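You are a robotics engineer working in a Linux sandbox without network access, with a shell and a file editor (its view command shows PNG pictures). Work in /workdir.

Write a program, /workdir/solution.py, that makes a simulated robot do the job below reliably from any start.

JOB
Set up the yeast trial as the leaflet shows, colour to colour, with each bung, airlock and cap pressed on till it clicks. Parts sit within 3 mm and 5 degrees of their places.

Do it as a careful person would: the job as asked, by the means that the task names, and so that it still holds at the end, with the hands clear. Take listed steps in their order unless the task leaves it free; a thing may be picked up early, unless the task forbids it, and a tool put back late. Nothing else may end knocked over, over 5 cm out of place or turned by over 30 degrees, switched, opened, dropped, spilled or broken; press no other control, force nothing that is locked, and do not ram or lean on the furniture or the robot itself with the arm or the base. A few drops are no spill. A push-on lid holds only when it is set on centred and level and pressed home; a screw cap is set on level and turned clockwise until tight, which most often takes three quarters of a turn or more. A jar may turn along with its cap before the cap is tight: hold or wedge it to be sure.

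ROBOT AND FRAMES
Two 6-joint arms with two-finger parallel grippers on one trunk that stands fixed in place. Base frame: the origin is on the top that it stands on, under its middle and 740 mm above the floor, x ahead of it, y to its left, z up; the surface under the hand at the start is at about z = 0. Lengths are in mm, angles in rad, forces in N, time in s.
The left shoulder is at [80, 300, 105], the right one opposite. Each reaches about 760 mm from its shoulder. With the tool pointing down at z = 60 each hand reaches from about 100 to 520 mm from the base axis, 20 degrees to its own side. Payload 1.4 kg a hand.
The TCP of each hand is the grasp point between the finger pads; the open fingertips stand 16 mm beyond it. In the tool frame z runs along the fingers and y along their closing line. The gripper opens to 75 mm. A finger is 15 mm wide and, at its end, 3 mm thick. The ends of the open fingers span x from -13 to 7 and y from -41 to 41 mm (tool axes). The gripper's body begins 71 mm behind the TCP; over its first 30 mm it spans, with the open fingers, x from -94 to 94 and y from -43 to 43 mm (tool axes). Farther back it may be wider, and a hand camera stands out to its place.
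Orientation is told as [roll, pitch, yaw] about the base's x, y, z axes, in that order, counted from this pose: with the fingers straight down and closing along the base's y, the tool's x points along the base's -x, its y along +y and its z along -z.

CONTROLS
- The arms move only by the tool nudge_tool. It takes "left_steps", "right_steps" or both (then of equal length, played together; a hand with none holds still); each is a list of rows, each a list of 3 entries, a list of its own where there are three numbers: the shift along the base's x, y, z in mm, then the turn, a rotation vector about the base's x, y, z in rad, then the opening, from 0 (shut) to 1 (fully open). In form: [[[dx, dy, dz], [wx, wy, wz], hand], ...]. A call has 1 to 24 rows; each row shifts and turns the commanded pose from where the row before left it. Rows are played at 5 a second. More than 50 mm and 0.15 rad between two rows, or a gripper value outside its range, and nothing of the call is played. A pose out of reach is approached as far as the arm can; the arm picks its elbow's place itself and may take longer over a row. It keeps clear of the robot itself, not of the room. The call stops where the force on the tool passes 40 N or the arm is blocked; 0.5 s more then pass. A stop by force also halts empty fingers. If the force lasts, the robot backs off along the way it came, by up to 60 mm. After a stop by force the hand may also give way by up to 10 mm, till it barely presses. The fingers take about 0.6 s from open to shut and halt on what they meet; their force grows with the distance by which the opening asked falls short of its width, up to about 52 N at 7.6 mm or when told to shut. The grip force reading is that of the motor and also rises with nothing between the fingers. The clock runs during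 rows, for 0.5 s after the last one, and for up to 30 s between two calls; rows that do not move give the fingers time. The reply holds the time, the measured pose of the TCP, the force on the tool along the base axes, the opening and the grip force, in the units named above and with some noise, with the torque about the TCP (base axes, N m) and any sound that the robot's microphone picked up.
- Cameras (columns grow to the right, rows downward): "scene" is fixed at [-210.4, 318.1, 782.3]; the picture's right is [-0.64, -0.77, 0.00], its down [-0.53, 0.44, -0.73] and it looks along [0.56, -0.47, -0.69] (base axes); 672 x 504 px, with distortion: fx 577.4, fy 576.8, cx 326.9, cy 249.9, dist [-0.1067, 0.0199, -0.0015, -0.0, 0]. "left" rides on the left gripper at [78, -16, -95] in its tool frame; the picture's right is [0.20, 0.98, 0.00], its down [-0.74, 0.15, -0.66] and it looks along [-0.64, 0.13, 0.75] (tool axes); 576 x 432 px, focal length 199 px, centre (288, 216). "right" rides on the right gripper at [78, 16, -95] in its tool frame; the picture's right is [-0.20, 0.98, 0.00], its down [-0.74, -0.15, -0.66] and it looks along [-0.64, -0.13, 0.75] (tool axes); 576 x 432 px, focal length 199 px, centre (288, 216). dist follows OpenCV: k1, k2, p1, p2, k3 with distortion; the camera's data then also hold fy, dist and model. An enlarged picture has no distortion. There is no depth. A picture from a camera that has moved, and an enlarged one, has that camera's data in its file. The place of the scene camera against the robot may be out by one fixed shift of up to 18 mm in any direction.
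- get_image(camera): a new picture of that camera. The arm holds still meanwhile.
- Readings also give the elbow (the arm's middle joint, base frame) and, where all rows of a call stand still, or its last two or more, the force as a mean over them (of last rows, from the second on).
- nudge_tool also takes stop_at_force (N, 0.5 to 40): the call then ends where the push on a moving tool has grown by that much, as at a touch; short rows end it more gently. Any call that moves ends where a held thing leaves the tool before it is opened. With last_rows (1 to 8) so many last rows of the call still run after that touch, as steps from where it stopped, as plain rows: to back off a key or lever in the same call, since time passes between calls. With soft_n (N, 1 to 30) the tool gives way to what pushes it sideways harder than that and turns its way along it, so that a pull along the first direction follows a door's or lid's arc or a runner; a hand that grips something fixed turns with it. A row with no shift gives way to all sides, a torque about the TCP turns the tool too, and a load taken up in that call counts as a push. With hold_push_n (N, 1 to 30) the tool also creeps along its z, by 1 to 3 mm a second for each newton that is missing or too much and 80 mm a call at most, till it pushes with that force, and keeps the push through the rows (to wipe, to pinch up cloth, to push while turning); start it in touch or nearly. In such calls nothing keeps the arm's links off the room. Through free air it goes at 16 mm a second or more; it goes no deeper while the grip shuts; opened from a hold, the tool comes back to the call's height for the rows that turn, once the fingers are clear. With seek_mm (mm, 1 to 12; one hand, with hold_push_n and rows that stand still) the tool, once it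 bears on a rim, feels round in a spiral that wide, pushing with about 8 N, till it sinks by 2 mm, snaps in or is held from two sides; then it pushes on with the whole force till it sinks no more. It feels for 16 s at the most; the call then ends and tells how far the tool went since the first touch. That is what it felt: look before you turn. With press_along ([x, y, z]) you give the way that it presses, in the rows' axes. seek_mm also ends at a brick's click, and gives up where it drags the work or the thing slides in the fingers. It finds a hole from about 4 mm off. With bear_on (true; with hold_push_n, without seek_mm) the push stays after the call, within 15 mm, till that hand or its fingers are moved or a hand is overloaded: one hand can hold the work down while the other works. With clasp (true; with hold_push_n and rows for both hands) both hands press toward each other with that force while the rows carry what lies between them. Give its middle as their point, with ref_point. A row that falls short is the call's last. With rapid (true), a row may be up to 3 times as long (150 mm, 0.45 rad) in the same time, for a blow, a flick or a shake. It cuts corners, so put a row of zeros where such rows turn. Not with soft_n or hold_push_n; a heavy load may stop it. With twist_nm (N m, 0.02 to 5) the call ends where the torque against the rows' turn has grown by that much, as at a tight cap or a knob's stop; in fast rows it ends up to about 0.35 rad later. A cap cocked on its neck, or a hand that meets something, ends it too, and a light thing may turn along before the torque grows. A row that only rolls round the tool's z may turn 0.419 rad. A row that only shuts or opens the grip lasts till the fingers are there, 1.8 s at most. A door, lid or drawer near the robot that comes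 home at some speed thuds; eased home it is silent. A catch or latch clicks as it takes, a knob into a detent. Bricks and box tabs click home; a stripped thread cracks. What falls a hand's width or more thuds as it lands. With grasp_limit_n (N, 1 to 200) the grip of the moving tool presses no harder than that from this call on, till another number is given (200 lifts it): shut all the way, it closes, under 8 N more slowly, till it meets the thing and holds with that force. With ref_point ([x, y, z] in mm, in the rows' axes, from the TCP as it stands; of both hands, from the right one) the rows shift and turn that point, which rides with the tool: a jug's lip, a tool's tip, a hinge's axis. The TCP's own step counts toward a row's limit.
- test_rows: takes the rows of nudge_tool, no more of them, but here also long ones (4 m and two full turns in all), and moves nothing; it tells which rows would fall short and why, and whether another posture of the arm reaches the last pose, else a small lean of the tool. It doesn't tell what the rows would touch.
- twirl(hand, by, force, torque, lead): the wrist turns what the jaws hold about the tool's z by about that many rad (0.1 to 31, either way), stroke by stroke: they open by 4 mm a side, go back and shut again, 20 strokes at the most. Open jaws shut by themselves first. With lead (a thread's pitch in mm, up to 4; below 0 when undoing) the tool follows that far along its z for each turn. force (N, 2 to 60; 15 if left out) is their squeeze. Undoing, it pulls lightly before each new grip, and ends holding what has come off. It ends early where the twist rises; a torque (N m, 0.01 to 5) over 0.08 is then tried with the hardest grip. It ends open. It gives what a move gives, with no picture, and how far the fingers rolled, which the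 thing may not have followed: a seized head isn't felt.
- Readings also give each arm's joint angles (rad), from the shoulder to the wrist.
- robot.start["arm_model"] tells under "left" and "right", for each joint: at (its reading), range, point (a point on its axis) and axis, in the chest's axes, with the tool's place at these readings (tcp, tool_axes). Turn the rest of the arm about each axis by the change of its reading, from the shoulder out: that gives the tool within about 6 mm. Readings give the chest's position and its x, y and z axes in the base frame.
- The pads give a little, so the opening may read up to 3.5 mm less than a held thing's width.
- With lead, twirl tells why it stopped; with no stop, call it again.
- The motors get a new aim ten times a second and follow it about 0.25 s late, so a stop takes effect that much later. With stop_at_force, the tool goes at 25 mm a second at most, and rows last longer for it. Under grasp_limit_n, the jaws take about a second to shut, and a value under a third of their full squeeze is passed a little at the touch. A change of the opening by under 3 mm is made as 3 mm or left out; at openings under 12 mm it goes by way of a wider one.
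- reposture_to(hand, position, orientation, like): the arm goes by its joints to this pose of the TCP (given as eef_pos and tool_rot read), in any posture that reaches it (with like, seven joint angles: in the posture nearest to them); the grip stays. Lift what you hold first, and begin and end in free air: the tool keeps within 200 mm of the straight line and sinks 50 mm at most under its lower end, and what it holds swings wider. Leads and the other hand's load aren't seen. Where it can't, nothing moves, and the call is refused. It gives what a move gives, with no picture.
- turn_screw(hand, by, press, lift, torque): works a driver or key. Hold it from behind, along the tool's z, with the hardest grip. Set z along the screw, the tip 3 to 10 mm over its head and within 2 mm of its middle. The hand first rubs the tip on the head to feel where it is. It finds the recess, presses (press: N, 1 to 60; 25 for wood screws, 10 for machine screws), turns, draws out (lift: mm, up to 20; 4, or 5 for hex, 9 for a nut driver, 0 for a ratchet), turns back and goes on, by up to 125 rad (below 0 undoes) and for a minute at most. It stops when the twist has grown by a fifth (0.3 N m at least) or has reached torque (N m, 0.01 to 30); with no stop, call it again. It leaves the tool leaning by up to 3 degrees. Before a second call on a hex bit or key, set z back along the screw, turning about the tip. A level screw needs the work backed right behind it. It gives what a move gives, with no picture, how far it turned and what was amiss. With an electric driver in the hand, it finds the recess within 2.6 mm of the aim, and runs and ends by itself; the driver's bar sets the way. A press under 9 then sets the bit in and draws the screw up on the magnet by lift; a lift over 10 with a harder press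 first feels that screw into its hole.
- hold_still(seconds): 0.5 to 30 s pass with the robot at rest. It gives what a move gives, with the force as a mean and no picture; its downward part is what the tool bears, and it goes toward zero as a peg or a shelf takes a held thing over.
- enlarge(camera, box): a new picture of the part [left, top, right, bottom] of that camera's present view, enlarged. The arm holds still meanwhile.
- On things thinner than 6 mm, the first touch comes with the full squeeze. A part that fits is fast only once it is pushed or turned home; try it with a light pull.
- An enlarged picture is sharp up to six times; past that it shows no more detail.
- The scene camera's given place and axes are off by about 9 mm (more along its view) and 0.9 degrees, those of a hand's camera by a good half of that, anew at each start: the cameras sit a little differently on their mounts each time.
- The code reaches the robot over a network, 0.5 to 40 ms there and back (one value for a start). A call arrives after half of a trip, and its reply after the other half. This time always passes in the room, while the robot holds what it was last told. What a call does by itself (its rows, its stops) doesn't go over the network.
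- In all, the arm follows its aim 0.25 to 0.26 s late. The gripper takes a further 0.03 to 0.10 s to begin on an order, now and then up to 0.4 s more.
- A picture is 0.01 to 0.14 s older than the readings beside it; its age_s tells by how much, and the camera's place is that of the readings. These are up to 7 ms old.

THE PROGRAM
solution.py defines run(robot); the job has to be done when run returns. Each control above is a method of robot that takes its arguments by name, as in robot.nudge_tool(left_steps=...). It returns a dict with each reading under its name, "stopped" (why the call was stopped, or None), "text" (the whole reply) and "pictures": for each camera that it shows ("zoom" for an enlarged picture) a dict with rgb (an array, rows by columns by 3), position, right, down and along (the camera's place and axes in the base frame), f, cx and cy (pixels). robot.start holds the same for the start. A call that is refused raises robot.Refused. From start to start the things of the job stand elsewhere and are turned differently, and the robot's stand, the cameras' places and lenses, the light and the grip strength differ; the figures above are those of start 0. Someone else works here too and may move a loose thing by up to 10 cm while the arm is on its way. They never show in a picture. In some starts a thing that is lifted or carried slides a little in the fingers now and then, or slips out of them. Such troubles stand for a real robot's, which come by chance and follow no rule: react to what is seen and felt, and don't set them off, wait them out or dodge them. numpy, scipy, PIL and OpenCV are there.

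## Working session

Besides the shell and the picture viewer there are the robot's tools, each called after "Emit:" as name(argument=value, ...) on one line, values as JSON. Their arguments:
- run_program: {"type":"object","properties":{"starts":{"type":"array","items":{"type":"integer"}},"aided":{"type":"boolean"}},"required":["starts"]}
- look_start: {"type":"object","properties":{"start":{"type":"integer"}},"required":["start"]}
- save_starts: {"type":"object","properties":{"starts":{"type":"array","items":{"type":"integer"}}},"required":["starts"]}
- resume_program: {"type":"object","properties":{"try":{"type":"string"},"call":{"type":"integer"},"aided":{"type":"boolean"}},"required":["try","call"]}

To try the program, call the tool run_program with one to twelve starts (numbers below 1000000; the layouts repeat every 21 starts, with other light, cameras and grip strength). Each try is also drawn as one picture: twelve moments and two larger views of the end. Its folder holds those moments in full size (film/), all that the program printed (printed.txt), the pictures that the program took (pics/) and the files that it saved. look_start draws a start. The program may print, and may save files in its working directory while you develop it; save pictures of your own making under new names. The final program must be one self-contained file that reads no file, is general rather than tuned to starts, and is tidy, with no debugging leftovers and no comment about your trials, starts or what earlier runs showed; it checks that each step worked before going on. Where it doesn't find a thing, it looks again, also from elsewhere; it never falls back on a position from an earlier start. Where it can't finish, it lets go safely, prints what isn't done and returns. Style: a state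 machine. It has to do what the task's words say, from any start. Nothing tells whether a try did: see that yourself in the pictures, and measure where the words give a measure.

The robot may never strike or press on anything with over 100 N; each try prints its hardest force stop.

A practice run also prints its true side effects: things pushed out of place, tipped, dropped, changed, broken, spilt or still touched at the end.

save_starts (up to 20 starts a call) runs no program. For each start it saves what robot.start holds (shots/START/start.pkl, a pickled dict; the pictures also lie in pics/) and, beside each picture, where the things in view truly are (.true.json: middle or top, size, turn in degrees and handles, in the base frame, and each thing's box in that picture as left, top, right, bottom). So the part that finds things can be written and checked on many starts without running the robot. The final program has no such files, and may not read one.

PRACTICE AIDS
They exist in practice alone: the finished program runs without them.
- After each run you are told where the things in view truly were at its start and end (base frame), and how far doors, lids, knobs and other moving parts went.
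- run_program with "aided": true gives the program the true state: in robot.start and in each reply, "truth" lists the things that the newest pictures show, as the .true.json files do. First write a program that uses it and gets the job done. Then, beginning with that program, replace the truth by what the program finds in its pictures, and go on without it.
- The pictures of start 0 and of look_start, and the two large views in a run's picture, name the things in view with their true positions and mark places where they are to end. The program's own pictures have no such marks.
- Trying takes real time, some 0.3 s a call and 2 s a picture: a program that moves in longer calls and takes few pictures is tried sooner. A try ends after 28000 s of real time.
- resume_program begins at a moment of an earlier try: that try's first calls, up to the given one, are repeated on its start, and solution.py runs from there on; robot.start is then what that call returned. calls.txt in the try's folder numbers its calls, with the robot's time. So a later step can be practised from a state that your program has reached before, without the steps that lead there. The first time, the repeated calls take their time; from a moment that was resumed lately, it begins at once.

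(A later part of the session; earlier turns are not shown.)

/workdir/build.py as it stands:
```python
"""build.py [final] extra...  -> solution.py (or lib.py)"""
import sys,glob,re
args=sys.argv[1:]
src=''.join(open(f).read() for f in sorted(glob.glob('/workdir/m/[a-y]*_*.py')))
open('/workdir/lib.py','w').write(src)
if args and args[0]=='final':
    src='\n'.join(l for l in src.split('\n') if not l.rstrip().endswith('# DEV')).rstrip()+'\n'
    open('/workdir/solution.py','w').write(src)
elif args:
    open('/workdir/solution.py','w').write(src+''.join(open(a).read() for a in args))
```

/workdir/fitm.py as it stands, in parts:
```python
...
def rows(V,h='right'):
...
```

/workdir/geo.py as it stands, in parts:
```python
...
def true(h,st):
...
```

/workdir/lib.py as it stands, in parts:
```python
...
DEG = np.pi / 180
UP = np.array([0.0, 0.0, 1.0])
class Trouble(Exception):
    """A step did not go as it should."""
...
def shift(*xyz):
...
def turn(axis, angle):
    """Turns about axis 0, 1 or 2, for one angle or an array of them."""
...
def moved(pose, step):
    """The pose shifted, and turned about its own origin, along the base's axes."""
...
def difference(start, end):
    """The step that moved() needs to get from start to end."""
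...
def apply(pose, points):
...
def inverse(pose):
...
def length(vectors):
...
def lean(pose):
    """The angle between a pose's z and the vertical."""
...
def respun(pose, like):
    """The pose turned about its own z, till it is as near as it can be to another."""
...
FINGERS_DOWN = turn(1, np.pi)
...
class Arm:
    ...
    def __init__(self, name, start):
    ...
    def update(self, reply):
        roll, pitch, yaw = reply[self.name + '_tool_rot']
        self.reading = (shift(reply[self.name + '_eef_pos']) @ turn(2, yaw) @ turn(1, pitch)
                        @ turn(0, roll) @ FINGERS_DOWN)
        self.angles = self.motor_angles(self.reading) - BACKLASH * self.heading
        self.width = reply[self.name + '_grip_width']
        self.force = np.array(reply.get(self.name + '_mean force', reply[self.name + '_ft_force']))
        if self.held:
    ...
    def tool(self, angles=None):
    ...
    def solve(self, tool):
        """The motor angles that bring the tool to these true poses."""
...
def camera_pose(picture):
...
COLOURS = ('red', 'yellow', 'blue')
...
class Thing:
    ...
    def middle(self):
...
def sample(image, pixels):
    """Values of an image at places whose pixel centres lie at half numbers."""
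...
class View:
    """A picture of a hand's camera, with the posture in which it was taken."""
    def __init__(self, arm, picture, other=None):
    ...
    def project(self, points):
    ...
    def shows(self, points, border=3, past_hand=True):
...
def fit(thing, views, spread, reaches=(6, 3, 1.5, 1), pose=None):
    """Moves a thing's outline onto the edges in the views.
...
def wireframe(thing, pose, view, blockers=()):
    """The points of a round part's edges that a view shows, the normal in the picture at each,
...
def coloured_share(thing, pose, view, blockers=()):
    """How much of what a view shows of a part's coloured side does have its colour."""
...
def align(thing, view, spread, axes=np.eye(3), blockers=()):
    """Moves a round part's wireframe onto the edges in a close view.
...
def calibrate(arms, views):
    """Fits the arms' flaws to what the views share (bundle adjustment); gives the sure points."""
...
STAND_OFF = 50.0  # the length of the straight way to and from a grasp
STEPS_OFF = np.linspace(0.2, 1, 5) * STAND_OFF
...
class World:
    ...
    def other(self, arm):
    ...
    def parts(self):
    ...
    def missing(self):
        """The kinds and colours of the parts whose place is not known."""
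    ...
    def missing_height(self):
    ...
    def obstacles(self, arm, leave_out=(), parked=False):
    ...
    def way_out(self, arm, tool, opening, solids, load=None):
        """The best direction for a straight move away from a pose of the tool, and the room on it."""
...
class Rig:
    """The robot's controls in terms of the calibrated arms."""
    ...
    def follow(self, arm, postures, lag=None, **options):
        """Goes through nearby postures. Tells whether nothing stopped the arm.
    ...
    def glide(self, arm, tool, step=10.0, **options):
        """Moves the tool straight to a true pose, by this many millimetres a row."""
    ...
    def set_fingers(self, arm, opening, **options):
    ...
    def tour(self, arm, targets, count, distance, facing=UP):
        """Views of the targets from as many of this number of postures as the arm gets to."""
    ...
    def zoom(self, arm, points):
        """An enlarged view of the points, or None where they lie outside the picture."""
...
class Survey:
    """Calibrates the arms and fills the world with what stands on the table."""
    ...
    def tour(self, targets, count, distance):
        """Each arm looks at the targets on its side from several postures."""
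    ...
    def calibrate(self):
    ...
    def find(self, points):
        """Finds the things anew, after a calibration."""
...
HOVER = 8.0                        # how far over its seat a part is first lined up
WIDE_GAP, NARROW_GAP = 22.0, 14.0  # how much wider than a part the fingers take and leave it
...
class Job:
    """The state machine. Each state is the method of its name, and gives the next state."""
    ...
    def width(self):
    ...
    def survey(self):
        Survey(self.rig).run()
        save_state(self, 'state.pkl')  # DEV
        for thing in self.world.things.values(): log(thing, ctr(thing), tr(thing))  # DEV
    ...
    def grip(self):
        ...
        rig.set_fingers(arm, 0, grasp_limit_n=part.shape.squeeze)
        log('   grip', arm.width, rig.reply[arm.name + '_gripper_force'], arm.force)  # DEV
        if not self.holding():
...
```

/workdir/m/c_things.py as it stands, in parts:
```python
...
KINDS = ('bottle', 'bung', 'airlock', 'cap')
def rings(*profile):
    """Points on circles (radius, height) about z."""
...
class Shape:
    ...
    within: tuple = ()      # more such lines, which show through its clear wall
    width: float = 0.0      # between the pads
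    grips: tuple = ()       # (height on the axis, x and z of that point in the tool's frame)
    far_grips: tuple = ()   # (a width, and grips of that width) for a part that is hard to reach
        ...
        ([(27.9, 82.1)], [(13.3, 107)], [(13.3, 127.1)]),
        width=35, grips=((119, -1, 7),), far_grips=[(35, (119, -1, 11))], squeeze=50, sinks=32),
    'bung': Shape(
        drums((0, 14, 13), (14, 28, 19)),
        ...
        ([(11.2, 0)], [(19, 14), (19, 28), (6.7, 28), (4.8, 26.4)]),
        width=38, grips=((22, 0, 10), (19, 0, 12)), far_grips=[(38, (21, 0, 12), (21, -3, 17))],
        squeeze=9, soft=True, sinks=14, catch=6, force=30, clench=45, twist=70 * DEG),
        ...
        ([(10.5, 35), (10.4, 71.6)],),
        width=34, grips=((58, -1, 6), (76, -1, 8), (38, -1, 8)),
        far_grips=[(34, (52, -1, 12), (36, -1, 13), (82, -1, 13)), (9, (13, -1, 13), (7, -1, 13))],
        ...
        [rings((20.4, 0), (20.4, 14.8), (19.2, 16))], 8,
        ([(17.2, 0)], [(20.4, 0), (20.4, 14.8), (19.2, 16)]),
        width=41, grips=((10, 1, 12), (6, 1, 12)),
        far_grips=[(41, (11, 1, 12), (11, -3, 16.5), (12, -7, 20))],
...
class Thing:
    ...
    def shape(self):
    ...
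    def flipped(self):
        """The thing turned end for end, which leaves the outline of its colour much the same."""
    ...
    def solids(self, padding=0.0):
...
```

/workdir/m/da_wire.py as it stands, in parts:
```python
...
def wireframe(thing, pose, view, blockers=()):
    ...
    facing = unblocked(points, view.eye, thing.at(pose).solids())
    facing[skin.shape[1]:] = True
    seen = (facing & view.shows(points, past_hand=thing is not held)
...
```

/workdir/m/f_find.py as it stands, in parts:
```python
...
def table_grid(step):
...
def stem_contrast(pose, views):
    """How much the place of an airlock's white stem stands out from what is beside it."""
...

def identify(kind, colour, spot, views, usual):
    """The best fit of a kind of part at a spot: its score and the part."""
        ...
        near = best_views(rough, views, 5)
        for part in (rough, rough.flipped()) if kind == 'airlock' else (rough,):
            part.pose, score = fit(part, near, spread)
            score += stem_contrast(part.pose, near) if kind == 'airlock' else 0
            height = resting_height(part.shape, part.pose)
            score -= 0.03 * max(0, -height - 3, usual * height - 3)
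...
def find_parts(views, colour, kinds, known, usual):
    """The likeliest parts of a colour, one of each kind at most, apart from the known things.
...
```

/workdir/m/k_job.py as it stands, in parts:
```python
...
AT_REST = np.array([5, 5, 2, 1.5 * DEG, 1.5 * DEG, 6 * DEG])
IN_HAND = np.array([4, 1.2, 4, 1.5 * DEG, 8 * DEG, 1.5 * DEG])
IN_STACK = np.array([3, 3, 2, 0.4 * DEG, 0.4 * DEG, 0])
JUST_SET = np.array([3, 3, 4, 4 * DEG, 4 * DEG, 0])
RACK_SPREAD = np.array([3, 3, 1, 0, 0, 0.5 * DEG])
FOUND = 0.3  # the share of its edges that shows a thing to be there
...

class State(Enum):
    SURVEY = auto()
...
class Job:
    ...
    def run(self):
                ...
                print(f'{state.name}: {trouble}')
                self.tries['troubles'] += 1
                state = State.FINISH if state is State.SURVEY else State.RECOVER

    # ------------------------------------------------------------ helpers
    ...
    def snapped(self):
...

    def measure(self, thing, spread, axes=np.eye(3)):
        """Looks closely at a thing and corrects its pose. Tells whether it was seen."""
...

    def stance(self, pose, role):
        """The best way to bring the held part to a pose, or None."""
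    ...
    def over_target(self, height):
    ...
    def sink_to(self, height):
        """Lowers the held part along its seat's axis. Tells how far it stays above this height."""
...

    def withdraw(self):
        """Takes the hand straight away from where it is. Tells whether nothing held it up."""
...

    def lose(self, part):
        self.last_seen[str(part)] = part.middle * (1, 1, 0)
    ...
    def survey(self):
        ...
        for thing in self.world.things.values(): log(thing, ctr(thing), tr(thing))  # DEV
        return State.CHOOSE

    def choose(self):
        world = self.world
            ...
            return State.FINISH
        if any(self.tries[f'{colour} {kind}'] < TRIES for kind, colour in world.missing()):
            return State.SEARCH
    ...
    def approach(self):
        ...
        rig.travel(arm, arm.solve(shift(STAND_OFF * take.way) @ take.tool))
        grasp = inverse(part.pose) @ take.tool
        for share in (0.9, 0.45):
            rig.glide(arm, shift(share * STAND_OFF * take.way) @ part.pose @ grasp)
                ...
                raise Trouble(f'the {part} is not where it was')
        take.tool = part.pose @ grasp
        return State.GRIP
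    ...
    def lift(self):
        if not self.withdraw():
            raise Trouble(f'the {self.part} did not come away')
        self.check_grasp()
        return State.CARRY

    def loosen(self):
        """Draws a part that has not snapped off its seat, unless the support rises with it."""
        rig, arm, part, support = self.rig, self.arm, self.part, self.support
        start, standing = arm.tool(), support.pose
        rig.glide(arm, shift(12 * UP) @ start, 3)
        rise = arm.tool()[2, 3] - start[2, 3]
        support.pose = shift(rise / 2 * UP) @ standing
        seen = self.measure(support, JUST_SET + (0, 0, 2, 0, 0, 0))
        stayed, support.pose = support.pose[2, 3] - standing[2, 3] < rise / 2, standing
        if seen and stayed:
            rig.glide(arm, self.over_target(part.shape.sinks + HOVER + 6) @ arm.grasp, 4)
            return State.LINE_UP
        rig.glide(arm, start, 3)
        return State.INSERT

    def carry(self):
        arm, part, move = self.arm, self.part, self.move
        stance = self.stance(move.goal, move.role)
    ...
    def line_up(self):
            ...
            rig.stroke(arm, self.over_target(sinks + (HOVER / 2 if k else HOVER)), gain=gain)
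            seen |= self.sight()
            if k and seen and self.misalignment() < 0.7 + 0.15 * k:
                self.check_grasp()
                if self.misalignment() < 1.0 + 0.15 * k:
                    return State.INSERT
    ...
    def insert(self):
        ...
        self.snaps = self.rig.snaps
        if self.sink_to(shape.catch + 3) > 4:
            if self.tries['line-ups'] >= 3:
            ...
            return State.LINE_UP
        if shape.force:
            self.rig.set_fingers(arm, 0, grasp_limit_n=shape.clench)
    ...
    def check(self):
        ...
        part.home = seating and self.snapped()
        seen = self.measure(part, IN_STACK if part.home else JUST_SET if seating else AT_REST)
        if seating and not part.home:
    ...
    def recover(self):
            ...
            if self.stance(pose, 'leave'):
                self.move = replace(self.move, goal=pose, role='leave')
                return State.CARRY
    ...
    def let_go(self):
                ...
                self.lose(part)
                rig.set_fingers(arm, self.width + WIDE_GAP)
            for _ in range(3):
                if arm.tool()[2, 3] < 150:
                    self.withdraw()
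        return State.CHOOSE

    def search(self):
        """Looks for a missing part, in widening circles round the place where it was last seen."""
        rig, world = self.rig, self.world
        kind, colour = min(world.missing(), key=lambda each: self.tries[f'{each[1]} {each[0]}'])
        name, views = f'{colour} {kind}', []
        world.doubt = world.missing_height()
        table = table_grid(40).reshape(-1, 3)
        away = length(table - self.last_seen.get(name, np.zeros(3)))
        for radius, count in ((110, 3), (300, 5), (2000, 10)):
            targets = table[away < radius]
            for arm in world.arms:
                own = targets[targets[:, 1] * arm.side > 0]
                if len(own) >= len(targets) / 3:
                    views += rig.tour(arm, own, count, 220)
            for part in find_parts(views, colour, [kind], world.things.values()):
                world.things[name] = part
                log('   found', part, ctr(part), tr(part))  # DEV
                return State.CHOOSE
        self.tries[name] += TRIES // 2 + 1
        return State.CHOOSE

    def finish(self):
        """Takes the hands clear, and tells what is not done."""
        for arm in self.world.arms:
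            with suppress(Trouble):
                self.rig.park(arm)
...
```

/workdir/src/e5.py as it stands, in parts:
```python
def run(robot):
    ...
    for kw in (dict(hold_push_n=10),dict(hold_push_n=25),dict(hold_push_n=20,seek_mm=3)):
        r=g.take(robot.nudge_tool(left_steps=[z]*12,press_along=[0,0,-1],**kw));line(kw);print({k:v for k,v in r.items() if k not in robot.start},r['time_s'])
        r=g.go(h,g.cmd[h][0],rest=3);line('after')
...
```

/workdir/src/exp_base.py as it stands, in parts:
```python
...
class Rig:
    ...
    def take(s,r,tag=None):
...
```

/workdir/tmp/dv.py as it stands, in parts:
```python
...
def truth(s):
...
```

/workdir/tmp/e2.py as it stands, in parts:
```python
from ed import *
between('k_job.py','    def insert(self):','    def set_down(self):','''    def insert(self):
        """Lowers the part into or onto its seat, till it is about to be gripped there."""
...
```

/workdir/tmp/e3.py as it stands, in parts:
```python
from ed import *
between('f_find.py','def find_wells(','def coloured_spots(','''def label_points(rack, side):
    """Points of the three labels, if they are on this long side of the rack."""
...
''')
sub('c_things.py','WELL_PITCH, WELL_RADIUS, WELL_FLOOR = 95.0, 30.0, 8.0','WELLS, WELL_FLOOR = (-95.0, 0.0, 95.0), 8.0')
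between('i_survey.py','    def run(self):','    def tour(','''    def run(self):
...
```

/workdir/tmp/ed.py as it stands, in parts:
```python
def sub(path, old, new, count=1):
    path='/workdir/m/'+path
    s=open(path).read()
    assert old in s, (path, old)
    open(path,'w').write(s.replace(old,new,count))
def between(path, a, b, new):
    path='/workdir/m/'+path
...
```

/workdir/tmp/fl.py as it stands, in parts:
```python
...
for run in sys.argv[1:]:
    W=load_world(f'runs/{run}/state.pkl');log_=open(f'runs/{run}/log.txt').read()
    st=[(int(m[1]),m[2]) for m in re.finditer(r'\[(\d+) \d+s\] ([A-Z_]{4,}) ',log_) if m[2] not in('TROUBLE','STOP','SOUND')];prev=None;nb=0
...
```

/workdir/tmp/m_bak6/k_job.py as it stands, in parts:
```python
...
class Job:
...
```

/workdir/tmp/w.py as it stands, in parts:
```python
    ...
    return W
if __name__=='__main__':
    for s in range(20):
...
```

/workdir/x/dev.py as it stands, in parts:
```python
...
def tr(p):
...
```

View /workdir/tmp/mo.png

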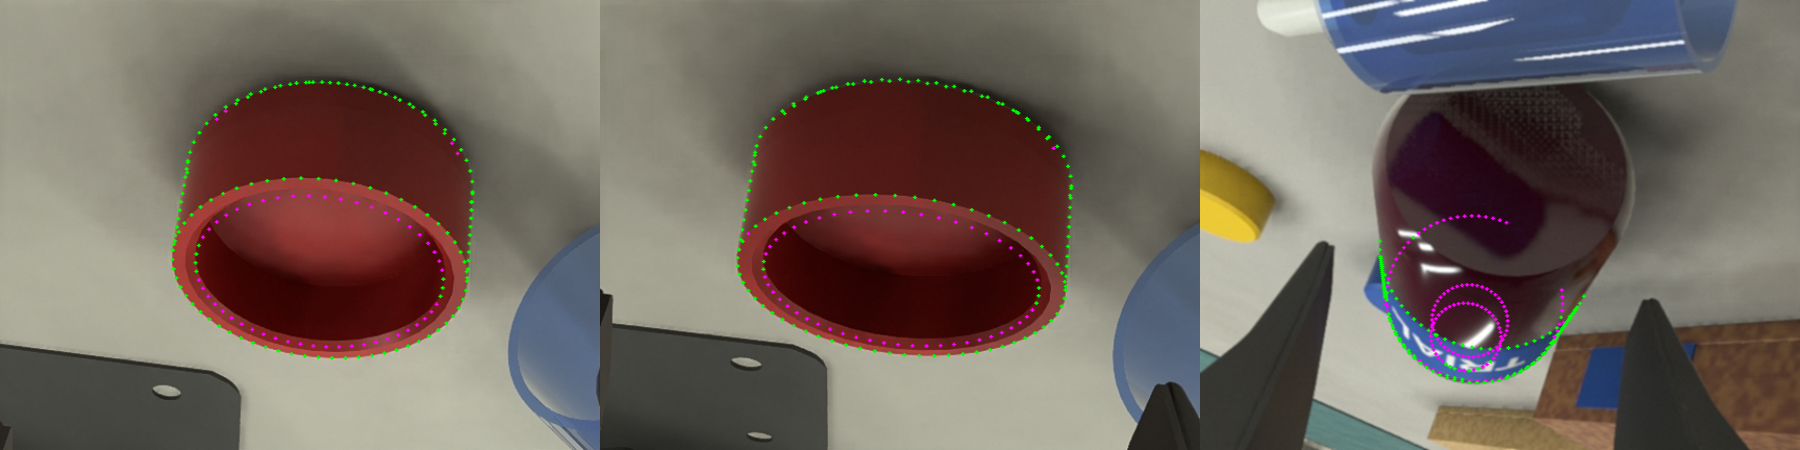

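```bash
cd /workdir && cat > tmp/e.py <<'E'
from ed import *
sub('c_things.py',"([(17.2, 0)], [(20.4, 0),","([(17.35, 1.25)], [(18.6, 0)], [(20.4, 0),")
sub('da_wire.py',"facing[skin.shape[1]:] = True","facing[skin.shape[1]:] = eye[2] > 0")
E
PYTHONPATH=tmp python3 tmp/e.py; ./py tmp/q.py | grep lean; ./py tmp/fl.py 031_start128 031_start134 031_start135 031_start137 027_start3 & sleep 2; ./py tmp/fl.py 031_start139 031_start142 031_start144 031_start145 027_start6; wait
```

```text
0.9282291618913752 [ 112.2 -142.5    7.3] lean 179.8
0.9238497784397063 [ 112.3 -142.2    7.3] lean 179.9
0.6949252197552854 [494.4 -62.   27. ] lean 89.6
airlock 13 0.15 [(0.04, 0.44, 'rt3', 385), (0.05, 0.26, '137', 688), (0.05, 0.43, 'rt3', 414), (0.09, 0.55, '128', 107), (0.1, 0.47, 'rt3', 350), (0.15, 0.48, '137', 702), (0.15, 0.5, '135', 862)]
bottle 20 -0.22 [(-0.41, 0.28, '134', 791), (-0.25, 0.52, '128', 224), (-0.25, 0.59, '134', 368), (-0.24, 0.61, '135', 145), (-0.23, 0.63, '137', 135), (-0.23, 0.64, '137', 204), (-0.23, 0.7, '137', 246)]
bung 13 0.25 [(0.15, 0.87, 'rt3', 235), (0.21, 0.93, '128', 563), (0.22, 0.91, '135', 824), (0.23, 0.92, '137', 595), (0.24, 0.88, '134', 826), (0.24, 0.9, 'rt3', 261), (0.25, 0.9, '128', 530)]
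cap 20 0.18 [(-0.25, 0.68, '137', 817), (-0.0, 0.4, '137', 771), (0.03, 0.22, '134', 901), (0.05, 0.31, '137', 739), (0.15, 0.66, 'rt3', 474), (0.16, 0.69, '137', 1137), (0.17, 0.71, '137', 1300)]
airlock 14 0.16999999999999998 [(-0.04, 0.45, '142', 606), (0.07, 0.54, 'rt6', 405), (0.1, 0.45, 'rt6', 344), (0.1, 0.64, 'rt6', 376), (0.11, 0.68, '144', 779), (0.13, 0.62, '144', 179), (0.16, 0.55, '144', 744)]
bottle 19 -0.2 [(-0.26, 0.52, 'rt6', 168), (-0.26, 0.65, '142', 159), (-0.24, 0.59, '145', 347), (-0.24, 0.63, '142', 202), (-0.23, 0.61, '139', 246), (-0.22, 0.62, '145', 284), (-0.21, 0.58, '142', 134)]
bung 16 0.235 [(-0.04, 0.19, '145', 691), (0.22, 0.92, '139', 606), (0.22, 0.93, '145', 764), (0.22, 0.95, '145', 705), (0.23, 0.89, 'rt6', 260), (0.23, 0.91, '142', 547), (0.23, 0.94, '145', 743)]
cap 19 0.21 [(0.16, 0.68, '142', 690), (0.18, 0.71, '139', 733), (0.19, 0.7, 'rt6', 514), (0.19, 0.72, '144', 813), (0.19, 0.74, '142', 662), (0.2, 0.68, 'rt6', 465), (0.21, 0.67, '145', 246)]
```

```bash
cd /workdir && cat > tmp/e.py <<'E'
from ed import *
sub('f_find.py','''def identify(''','''def liquid_contrast(pose, views):
    """How much darker a bottle is below its label than above it."""
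    probes = apply(pose, np.linspace((0, 0, 12), (0, 0, 108), 17))
    greys = [sample(view.rgb, view.project(probes)[0][None]).mean(-1)[0]
             for view in views if view.shows(probes).all()]
    return sum(0.1 * (grey[-4:].mean() - grey[:4].mean()) / (grey.mean() + 10)
               for grey in greys) / max(len(views), 1)


def identify(''')
sub('f_find.py','''        for part in (rough, rough.flipped()) if kind == 'airlock' else (rough,):
            part.pose, score = fit(part, near, spread)
            score += stem_contrast(part.pose, near) if kind == 'airlock' else 0
''','''        for part in (rough, rough.flipped()) if lean(rough.pose) > 45 * DEG else (rough,):
            part.pose, score = fit(part, near, spread)
            if end_contrast := {'airlock': stem_contrast, 'bottle': liquid_contrast}.get(kind):
                score += end_contrast(part.pose, near)
''')
sub('c_things.py','''    width: float = 0.0      # between the pads
''','''    shown: tuple = ()       # the least shares of these edges, and of its colour, that show it
    width: float = 0.0      # between the pads
''')
sub('c_things.py',"width=35, grips","shown=(0.4, 0), width=35, grips")
sub('c_things.py',"far_grips=[(35, (119, -1, 11))], squeeze=50","far_grips=[(35, (119, -1, 11))],\n        squeeze=50")
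sub('c_things.py',"width=38, grips=((22, 0, 10), (19, 0, 12)), far_grips","shown=(0.48, 0.6), width=38, grips=((22, 0, 10), (19, 0, 12)),\n        far_grips")
sub('c_things.py',"width=34, grips","shown=(0.3, 0.22), width=34, grips")
sub('c_things.py',"width=41, grips","shown=(0.56, 0.7), width=41, grips")

between('k_job.py','RACK_SPREAD =','class State(','''TUMBLED = np.array([5, 5, 4, 7 * DEG, 7 * DEG, 7 * DEG])
TRIES = 9      # for each part
SEARCHES = 5   # for each part
TROUBLES = 30  # in all


class Sighting(Enum):
    SEEN = auto()
    HIDDEN = auto()
    ABSENT = auto()


''')
sub('k_job.py','''                self.tries['troubles'] += 1
''','''                self.tries['troubles'] += 1
                self.world.setbacks[str(self.part)] += 1
''')
between('k_job.py','    def measure(','    def stance(','''    def measure(self, part, spread, axes=np.eye(3), may_flip=False):
        """Looks closely at a part, and corrects its pose if it is seen."""
        blockers = [each for thing in self.world.things.values()
                    if thing is not part and thing.kind != 'leaflet'
                    for each in thing.solids(2 * (thing.kind not in KINDS))]
        view = self.rig.zoom(self.arm, apply(part.pose, rings(*sum(part.shape.profile, []))))
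        if not view:
            return Sighting.HIDDEN
        pose, edges = align(part, view, spread, axes, blockers)
        if may_flip:
            flip, flip_edges = align(part.flipped(), view, spread, axes, blockers)
            pose, edges = (flip, flip_edges) if flip_edges > edges + 0.1 else (pose, edges)
        colour, in_sight = coloured_share(part, pose, view, blockers), wireframe(part, pose, view, blockers)[2]
        shot('m', part, view, pose, edges, blockers)  # DEV
        log('   measure', part, edges, colour, in_sight, ctr(part, pose), 'd', difference(part.pose, pose)[:3], tr(part))  # DEV
        if np.greater_equal((edges, colour), part.shape.shown).all():
            part.pose = pose
            return Sighting.SEEN
        return Sighting.HIDDEN if in_sight < 0.45 else Sighting.ABSENT

    def holding(self):
        return 0.55 * self.width < self.arm.width < self.width + 4

    def check_grasp(self):
        """Makes sure that the part is in the hand, and sees how it lies there."""
        arm, part = self.arm, self.part
        if not self.holding():
            raise Trouble(f'the {part} is not between the fingers')
        sighting = self.measure(part, IN_HAND, arm.tool()[:3, :3])
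        if sighting is not Sighting.SEEN:
            sighting = self.measure(part, 2 * IN_HAND, arm.tool()[:3, :3])
        arm.grasp = inverse(part.pose) @ arm.tool()
        if sighting is Sighting.ABSENT and self.move.role != 'leave':
            raise Trouble(f'the {part} lies askew in the hand')

    def sight(self):
        """Looks at a support that may have moved, and aims anew. Tells whether the seat is sure."""
        sure = self.part.kind == 'bottle' or self.measure(self.support, IN_STACK) is Sighting.SEEN
        self.aim()
        log('   line', self.part.pose[:3, 3] - self.target[:3, 3], lean(inverse(self.target) @ self.part.pose) / DEG, tr(self.part), tr(self.support))  # DEV
        return sure

    def aim(self):
        """Aims at the seat; a bottle that has met the rim of its well tries along a spiral."""
        misses = self.tries[f'blocked {self.part}'] * (self.part.kind == 'bottle') % 8
        aside = turn(2, 2.4 * misses) @ shift(2.6 * np.sqrt(misses), 0, 0)
        self.target = respun(self.world.seat(self.part) @ aside, self.part.pose)

''')
between('k_job.py','    def withdraw(','    def lose(','''    def withdraw(self, least=-4):
        """Takes the hand straight away, as far as it has this room. Tells whether nothing held it up."""
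        arm = self.arm
        way, room = self.world.way_out(arm, arm.tool(), arm.width, self.world.obstacles(arm),
                                       arm.held and (arm.held, arm.grasp))
        tools = [shift(step * way) @ arm.tool()
                 for step in STEPS_OFF[np.logical_and.accumulate(room > least)]]
        return not tools or self.rig.follow(arm, arm.solve(np.array(tools)))

''')
sub('k_job.py',"if any(self.tries[f'{colour} {kind}'] < TRIES for kind, colour in world.missing()):","if any(self.tries[f'search {colour} {kind}'] < SEARCHES for kind, colour in world.missing()):")
between('k_job.py','        grasp = inverse(part.pose) @ take.tool\n','        take.tool = part.pose @ grasp','''        planned, grasp = part.pose, inverse(part.pose) @ take.tool
        usual = min(lean(planned), abs(lean(planned) - np.pi / 2 * (part.kind == 'airlock'))) < 3 * DEG
        spread = JUST_SET if role == 'refit' else AT_REST if usual else TUMBLED
        for share, may_flip in ((0.9, part.kind != 'bottle'), (0.45, False)):
            rig.glide(arm, shift(share * STAND_OFF * take.way) @ part.pose @ grasp)
            if self.measure(part, spread, may_flip=may_flip) is Sighting.ABSENT:
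                self.lose(part)
                raise Trouble(f'the {part} is not where it was')
            if role != 'refit' and lean(inverse(planned) @ part.pose) > 10 * DEG:
                return State.CHOOSE
''')
sub('k_job.py',"seen = self.measure(support, JUST_SET + (0, 0, 2, 0, 0, 0))","seen = part.kind == 'bottle' or self.measure(support, JUST_SET + (0, 0, 2, 0, 0, 0)) is Sighting.SEEN")
between('k_job.py','    def loosen(','    def carry(','''    def loosen(self):
        """Draws a part that has not snapped off its seat, unless the support rises with it."""
        rig, arm, part, support = self.rig, self.arm, self.part, self.support
        start, standing = arm.tool(), support.pose
        rig.glide(arm, shift(12 * UP) @ start, 3)
        rise, stayed = arm.tool()[2, 3] - start[2, 3], part.kind == 'bottle'
        if not stayed:
            support.pose = shift(rise / 2 * UP) @ standing
            self.measure(support, JUST_SET + (0, 0, 2, 0, 0, 0))
            stayed, support.pose = support.pose[2, 3] - standing[2, 3] < rise / 3, standing
        if stayed:
            rig.glide(arm, self.over_target(part.shape.sinks + HOVER + 6) @ arm.grasp, 4)
            return State.LINE_UP
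        rig.glide(arm, start, 3)
        return State.INSERT

''')
sub('k_job.py','''            seen |= self.sight()
''','''            seen |= self.sight()
            if k > 2 and not seen:
                raise Trouble(f'the {self.support} is not to be seen')
''')
between('k_job.py','        if self.sink_to(shape.catch + 3) > 4:','        if shape.force:','''        stages = sorted({max(shape.sinks - 10, shape.catch + 3), shape.catch + 3}, reverse=True)
        if any(self.sink_to(height) > 4.5 for height in stages):
            self.tries[f'blocked {self.part}'] += 1
            self.rig.glide(arm, self.over_target(shape.sinks + HOVER + 6) @ arm.grasp, 4)
            if self.tries['line-ups'] >= 4:
                raise Trouble(f'the {self.part} does not go in')
            return State.LINE_UP
''')
between('k_job.py','        seen = self.measure(part, IN_STACK if part.home','        return State.CHOOSE\n\n    def recover','''        sighting = self.measure(part, IN_STACK if part.home else JUST_SET if seating else AT_REST)
        if seating and part.kind == 'bottle':
            part.home = sighting is not Sighting.ABSENT and self.world.gap(part) < 5
        elif seating and not part.home:
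            self.measure(self.support, IN_STACK)
        if seating: log('   check', (inverse(self.world.seat(part)) @ part.pose)[:3, 3], self.world.gap(part), self.snapped(), part.home)  # DEV
''')
sub('k_job.py','''        self.withdraw()
        self.check_grasp()
        places =''','''        self.move = replace(self.move, role='leave')
        self.withdraw()
        self.check_grasp()
        places =''')
sub('k_job.py',"self.move = replace(self.move, goal=pose, role='leave')","self.move = replace(self.move, goal=pose)")
sub('k_job.py','''                rig.set_fingers(arm, self.width + WIDE_GAP)
            for _ in range(3):
                if arm.tool()[2, 3] < 150:
                    self.withdraw()
''','''                rig.set_fingers(arm, self.width + WIDE_GAP)
            for least in (-4, 5, 5):
                if least < 0 or arm.tool()[2, 3] < 150:
                    self.withdraw(least)
''')
between('k_job.py','    def search(','    def finish(','''    def search(self):
        """Looks for a missing part, in widening circles round the place where it was last seen."""
        rig, world = self.rig, self.world
        kind, colour = min(world.missing(), key=lambda each: self.tries[f'search {each[1]} {each[0]}'])
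        name, views = f'{colour} {kind}', []
        world.doubt = world.missing_height()
        table = table_grid(40).reshape(-1, 3)
        away = length(table - self.last_seen.get(name, np.zeros(3)))
        self.tries[f'search {name}'] += 1
        for circle, (radius, count) in enumerate(((110, 3), (300, 5), (2000, 10))):
            targets = table[away < radius]
            for arm in world.arms:
                own = targets[targets[:, 1] * arm.side > 0]
                if len(own) >= len(targets) / 3:
                    views += rig.tour(arm, own, count, 220)
            found = [each for usual in (True, False)
                     for each in find_parts(views, colour, [kind], world.things.values(), usual)]
            if found and circle >= min(self.tries[f'search {name}'] - 2, 2):
                _, world.things[name] = max(found, key=lambda each: each[0])
                log('   found', name, ctr(world.things[name]), tr(name))  # DEV
                return State.CHOOSE
        self.tries[f'search {name}'] += 2
        return State.CHOOSE

''')
E
PYTHONPATH=tmp python3 tmp/e.py; cat > tmp/sv.py <<'E'
# offline survey from the pictures of a run
from w import *
import json,re
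def views_of(run,W):
    log_=open(f'runs/{run}/log.txt').read();counts=[int(m[1]) for m in re.finditer(r'\] BA (\d+)',log_)];V=[]
    for f in sorted(glob.glob(f'runs/{run}/pics/*.json'),key=lambda f:int(f.split('/')[-1].split('_')[0])):
        n,cam=f.split('/')[-1][:-5].split('_')
        if int(n)==0 or cam not in('left','right'): continue
        pic=json.load(open(f));pic['rgb']=cv2.imread(f[:-4]+'png')[...,::-1].copy();a=W.arms[cam=='right'];o=W.other(a)
        a.reading=camera_pose(pic)@inverse(a.mount);a.width=75;a.heading=np.zeros(6);o.angles=o.rest;o.width=75;V.append(View(a,pic,o))
    return V,counts
if __name__=='__main__':
  import io,contextlib
  for run in sys.argv[1:]:
    W=load_world(f'runs/{run}/state.pkl');V,counts=views_of(run,W);s=int(run.split('start')[1]);T=truth(s%21)
    class R: arms=W.arms;world=W
    S=Survey(R)
    for c in (counts[0],counts[0]+20):
        t0=time.time();S.views=V[:c];buf=io.StringIO()
        with contextlib.redirect_stdout(buf): S.find(S.calibrate())
        E={str(p):(p.pose@[0,0,p.shape.height/2,1])[:3]-T[str(p)]['centre'] for p in W.parts() if str(p) in T};off=np.median(list(E.values()),0)
        print(run,c,'missing',W.missing(),'wrong',[(k,(e-off).round()) for k,e in E.items() if length(e-off)>9],round(time.time()-t0),flush=True)
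        open(f'tmp/sv_{s}_{c}.txt','w').write(buf.getvalue())
E
python3 build.py; (./py tmp/sv.py 031_start134 031_start128 031_start135 031_start137 029_start107 029_start113 029_start114 2>&1 | cut -c1-250) & sleep 3; ./py tmp/sv.py 031_start139 031_start142 031_start144 031_start145 029_start116 029_start118 029_start121 029_start123 2>&1 | cut -c1-250; wait
```

```text
031_start134 24 missing [] wrong [] 19
031_start134 44 missing [] wrong [] 25
031_start128 24 missing [] wrong [] 16
031_start128 44 missing [] wrong [] 27
031_start135 24 missing [] wrong [] 19
031_start135 44 missing [] wrong [] 29
031_start137 24 missing [] wrong [] 15
031_start137 44 missing [] wrong [] 24
029_start107 24 missing [] wrong [] 15
029_start107 44 missing [] wrong [] 28
029_start113 24 missing [] wrong [] 15
029_start113 44 missing [] wrong [] 20
029_start114 24 missing [('bottle', 'blue')] wrong [] 14
029_start114 44 missing [] wrong [] 22
031_start139 24 missing [] wrong [] 20
031_start139 44 missing [] wrong [] 29
031_start142 24 missing [] wrong [] 19
031_start142 44 missing [] wrong [] 34
031_start144 24 missing [('airlock', 'yellow')] wrong [] 17
031_start144 44 missing [('airlock', 'yellow')] wrong [] 23
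031_start145 24 missing [('bottle', 'yellow')] wrong [] 14
031_start145 44 missing [] wrong [] 22
029_start116 24 missing [] wrong [] 16
029_start116 44 missing [] wrong [] 26
029_start118 24 missing [] wrong [] 16
029_start118 44 missing [] wrong [] 23
029_start121 24 missing [] wrong [] 14
029_start121 44 missing [] wrong [] 26
029_start123 24 missing [('airlock', 'yellow')] wrong [] 11
029_start123 44 missing [] wrong [] 21
```

```bash
cd /workdir && for d in runs/031* runs/027*; do echo $d $(stat -c %y $d/solution.py | cut -c12-19) $(stat -c %y $d/state.pkl | cut -c12-19) $(stat -c %y $d/log.txt | cut -c12-19) $(wc -l < $d/calls.txt); done; df -h . | tail -1; du -sh runs
```

```text
runs/031_start128 16:22:39 16:29:24 16:51:31 719
runs/031_start134 16:23:19 16:31:49 16:59:23 959
runs/031_start135 16:22:46 16:32:29 17:06:32 932
runs/031_start137 16:23:20 16:29:39 17:14:28 1330
runs/031_start139 16:22:44 16:29:25 16:53:37 766
runs/031_start142 16:23:16 16:29:51 16:53:23 717
runs/031_start144 16:23:13 16:34:11 16:56:15 869
runs/031_start145 16:22:44 16:32:12 17:08:43 828
runs/027_start3 14:48:22 14:53:57 15:13:39 538
runs/027_start6 14:48:22 14:53:31 15:15:00 544
/dev/vda        252G  5.4G   76G   7% /
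3.9G	runs
```

```bash
cd /workdir && cat > tmp/fake.py <<'E'
# logic test of the state machine: kinematic robot, stubbed sight, random faults
from w import *
import w,dv,io,contextlib,collections
G=Job.run.__globals__
def run(path,seed,p):
    rng=np.random.default_rng(seed);W=load_world(path);true={k:t.pose.copy() for k,t in W.things.items()};J=Job.__new__(Job);count=collections.Counter()
    class Robot:
        class Refused(Exception): pass
        pose={a.name:a.reading.copy() for a in W.arms};width={a.name:75. for a in W.arms};start={}
        def reply(s,stopped=None,text=''):
            r=dict(stopped=stopped,text=text,time_s=0,pictures={})
            for h,P in s.pose.items():
                r.update({h+'_eef_pos':P[:3,3],h+'_tool_rot':Rotation.from_matrix((P@inverse(FINGERS_DOWN))[:3,:3]).as_euler('xyz'),h+'_grip_width':s.width[h],h+'_ft_force':[0,0,0],h+'_moment':0,h+'_gripper_force':0})
            return r
        def nudge_tool(s,**k):
            count['calls']+=1;h='left' if 'left_steps' in k else 'right';rows=k[h+'_steps'];arm=W.arms[h=='right'];stop=None;text=''
            assert 1<=len(rows)<=24
            if rng.random()<p/8: rows=rows[:rng.integers(len(rows))];stop='force'
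            for d,r,o in rows:
                assert length(np.array(d))<=50 and length(np.array(r))<=.15 and 0<=o<=1,(d,r,o)
                s.pose[h]=moved(s.pose[h],np.r_[d,r])
                if o>0: s.width[h]=o*75
                elif s.width[h]>J.width+4: s.width[h]=J.width-1 if rng.random()>p else 0
            if arm.held and rng.random()<p/6: s.width[h]=0;stop='left the tool'
            if arm.push and rng.random()<.4: text='heard: snap'
            return s.reply(stop,text)
    R=Robot();rig=Rig.__new__(Rig);rig.robot,rig.arms,rig.world,rig.snaps=R,W.arms,W,0
    G['Rig']=lambda r:rig;Job.__init__(J,R)
    for a in W.arms: a.update(R.reply());a.aim=a.reading
    J.survey=lambda:State.CHOOSE;rig.look=lambda a:None
    def measure(part,*a,**k):
        if part is not J.arm.held and not part.home and part.middle[2]<100: true[str(part)]=part.pose
        return Sighting.SEEN if rng.random()>p else rng.choice([Sighting.ABSENT,Sighting.HIDDEN])
    J.measure=measure
    G['find_parts']=lambda v,c,k,kn,u:[(1,Thing(k[0],c,true[f'{c} {k[0]}']))]*(rng.random()<.5)
    G['save_state']=lambda *a:0;G['trace']=lambda *a:0
    buf=io.StringIO();t0=time.time()
    with contextlib.redirect_stdout(buf):
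        try: J.run()
        except Exception: print('CRASH',traceback.format_exc())
    L=buf.getvalue();open(f'tmp/fake_{seed}.txt','w').write(L)
    tr_=collections.Counter(' '.join(x for x in l.split() if x not in COLOURS+KINDS+('left','right','TROUBLE','the')) for l in L.split('\n') if l.startswith('TROUBLE'))
    print(path[5:17],p,'home',sum(x.home for x in W.parts()),count['calls'],round(time.time()-t0),dict(tr_),L[L.find('CRASH'):][-900:] if 'CRASH' in L else '',flush=True)
if __name__=='__main__':
    for i,s in enumerate(sys.argv[2:]): run(glob.glob(f'runs/0[23]*_start{s}/state.pkl')[-1],int(s),float(sys.argv[1]))
E
(./py tmp/fake.py 0 135 145 128 137 142) & sleep 2; ./py tmp/fake.py 0.05 139 144 3 6; wait
```

```text
031_start135 0.0 home 0 0 0 {} CRASH Traceback (most recent call last):
  File "/workdir/tmp/fake.py", line 39, in run
    try: J.run()
         ~~~~~^^
  File "/workdir/lib.py", line 1846, in run
    state = getattr(self, state.name.lower())()
  File "/workdir/lib.py", line 1978, in choose
    save_state(self, f'state{LOG[1]}.pkl')  # DEV
                             ^^^
NameError: name 'LOG' is not defined. Did you mean: 'log'?


031_start145 0.0 home 0 0 0 {} CRASH Traceback (most recent call last):
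  File "/workdir/tmp/fake.py", line 39, in run
    try: J.run()
         ~~~~~^^
  File "/workdir/lib.py", line 1846, in run
    state = getattr(self, state.name.lower())()
  File "/workdir/lib.py", line 1978, in choose
    save_state(self, f'state{LOG[1]}.pkl')  # DEV
                             ^^^
NameError: name 'LOG' is not defined. Did you mean: 'log'?


031_start128 0.0 home 0 0 0 {} CRASH Traceback (most recent call last):
  File "/workdir/tmp/fake.py", line 39, in run
    try: J.run()
         ~~~~~^^
  File "/workdir/lib.py", line 1846, in run
    state = getattr(self, state.name.lower())()
  File "/workdir/lib.py", line 1978, in choose
    save_state(self, f'state{LOG[1]}.pkl')  # DEV
                             ^^^
NameError: name 'LOG' is not defined. Did you mean: 'log'?


031_start137 0.0 home 0 0 0 {} CRASH Traceback (most recent call last):
  File "/workdir/tmp/fake.py", line 39, in run
    try: J.run()
         ~~~~~^^
  File "/workdir/lib.py", line 1846, in run
    state = getattr(self, state.name.lower())()
  File "/workdir/lib.py", line 1978, in choose
    save_state(self, f'state{LOG[1]}.pkl')  # DEV
                             ^^^
NameError: name 'LOG' is not defined. Did you mean: 'log'?


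031_start142 0.0 home 0 0 0 {} CRASH Traceback (most recent call last):
  File "/workdir/tmp/fake.py", line 39, in run
    try: J.run()
         ~~~~~^^
  File "/workdir/lib.py", line 1846, in run
    state = getattr(self, state.name.lower())()
  File "/workdir/lib.py", line 1978, in choose
    save_state(self, f'state{LOG[1]}.pkl')  # DEV
                             ^^^
NameError: name 'LOG' is not defined. Did you mean: 'log'?


031_start139 0.05 home 0 0 0 {} CRASH Traceback (most recent call last):
  File "/workdir/tmp/fake.py", line 39, in run
    try: J.run()
         ~~~~~^^
  File "/workdir/lib.py", line 1846, in run
    state = getattr(self, state.name.lower())()
  File "/workdir/lib.py", line 1978, in choose
    save_state(self, f'state{LOG[1]}.pkl')  # DEV
                             ^^^
NameError: name 'LOG' is not defined. Did you mean: 'log'?


031_start144 0.05 home 0 0 0 {} CRASH Traceback (most recent call last):
  File "/workdir/tmp/fake.py", line 39, in run
    try: J.run()
         ~~~~~^^
  File "/workdir/lib.py", line 1846, in run
    state = getattr(self, state.name.lower())()
  File "/workdir/lib.py", line 1978, in choose
    save_state(self, f'state{LOG[1]}.pkl')  # DEV
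                             ^^^
NameError: name 'LOG' is not defined. Did you mean: 'log'?


027_start3/s 0.05 home 0 0 0 {} CRASH Traceback (most recent call last):
  File "/workdir/tmp/fake.py", line 39, in run
    try: J.run()
         ~~~~~^^
  File "/workdir/lib.py", line 1846, in run
    state = getattr(self, state.name.lower())()
  File "/workdir/lib.py", line 1978, in choose
    save_state(self, f'state{LOG[1]}.pkl')  # DEV
                             ^^^
NameError: name 'LOG' is not defined. Did you mean: 'log'?


027_start6/s 0.05 home 0 0 0 {} CRASH Traceback (most recent call last):
  File "/workdir/tmp/fake.py", line 39, in run
    try: J.run()
         ~~~~~^^
  File "/workdir/lib.py", line 1846, in run
    state = getattr(self, state.name.lower())()
  File "/workdir/lib.py", line 1978, in choose
    save_state(self, f'state{LOG[1]}.pkl')  # DEV
                             ^^^
NameError: name 'LOG' is not defined. Did you mean: 'log'?
```

```bash
cd /workdir && sed -i "s/G\['save_state'\]=/G['LOG']=[None,0,0];G['ctr']=G['tr']=lambda *a:'';G['log']=print;G['traceback']=traceback;G['save_state']=/; s/\[-900:\]/[-500:]/" tmp/fake.py; ./py tmp/fake.py 0 135
```

```text
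031_start135 0.0 home 12 275 42 {} 
```

```bash
cd /workdir && (./py tmp/fake.py 0 145 128 137 142 139) & sleep 2; ./py tmp/fake.py 0.05 135 144 3 6; wait
```

```text
031_start135 0.05 home 12 383 63 {'hand met something': 2, 'did not come away': 1, 'fingers missed': 2, 'is not between fingers': 1} 
031_start145 0.0 home 12 373 83 {} 
031_start144 0.05 home 12 430 49 {'hand met something': 1, 'arm was stopped on its way': 1, 'fingers missed': 1, 'is not between fingers': 1} 
031_start128 0.0 home 12 389 34 {} 
027_start3/s 0.05 home 12 400 35 {'hand met something': 1, 'arm was stopped on its way': 2, 'is not between fingers': 1} 
031_start137 0.0 home 12 361 47 {} 
027_start6/s 0.05 home 12 352 35 {'is not where it was': 2, 'arm was stopped on its way': 2, 'fingers missed': 1} 
031_start142 0.0 home 12 284 33 {} 
031_start139 0.0 home 12 405 66 {} 
```

```bash
cd /workdir && python3 build.py x/dev.py x/r1.py && python3 -m py_compile solution.py
```

```text
(no output)
```

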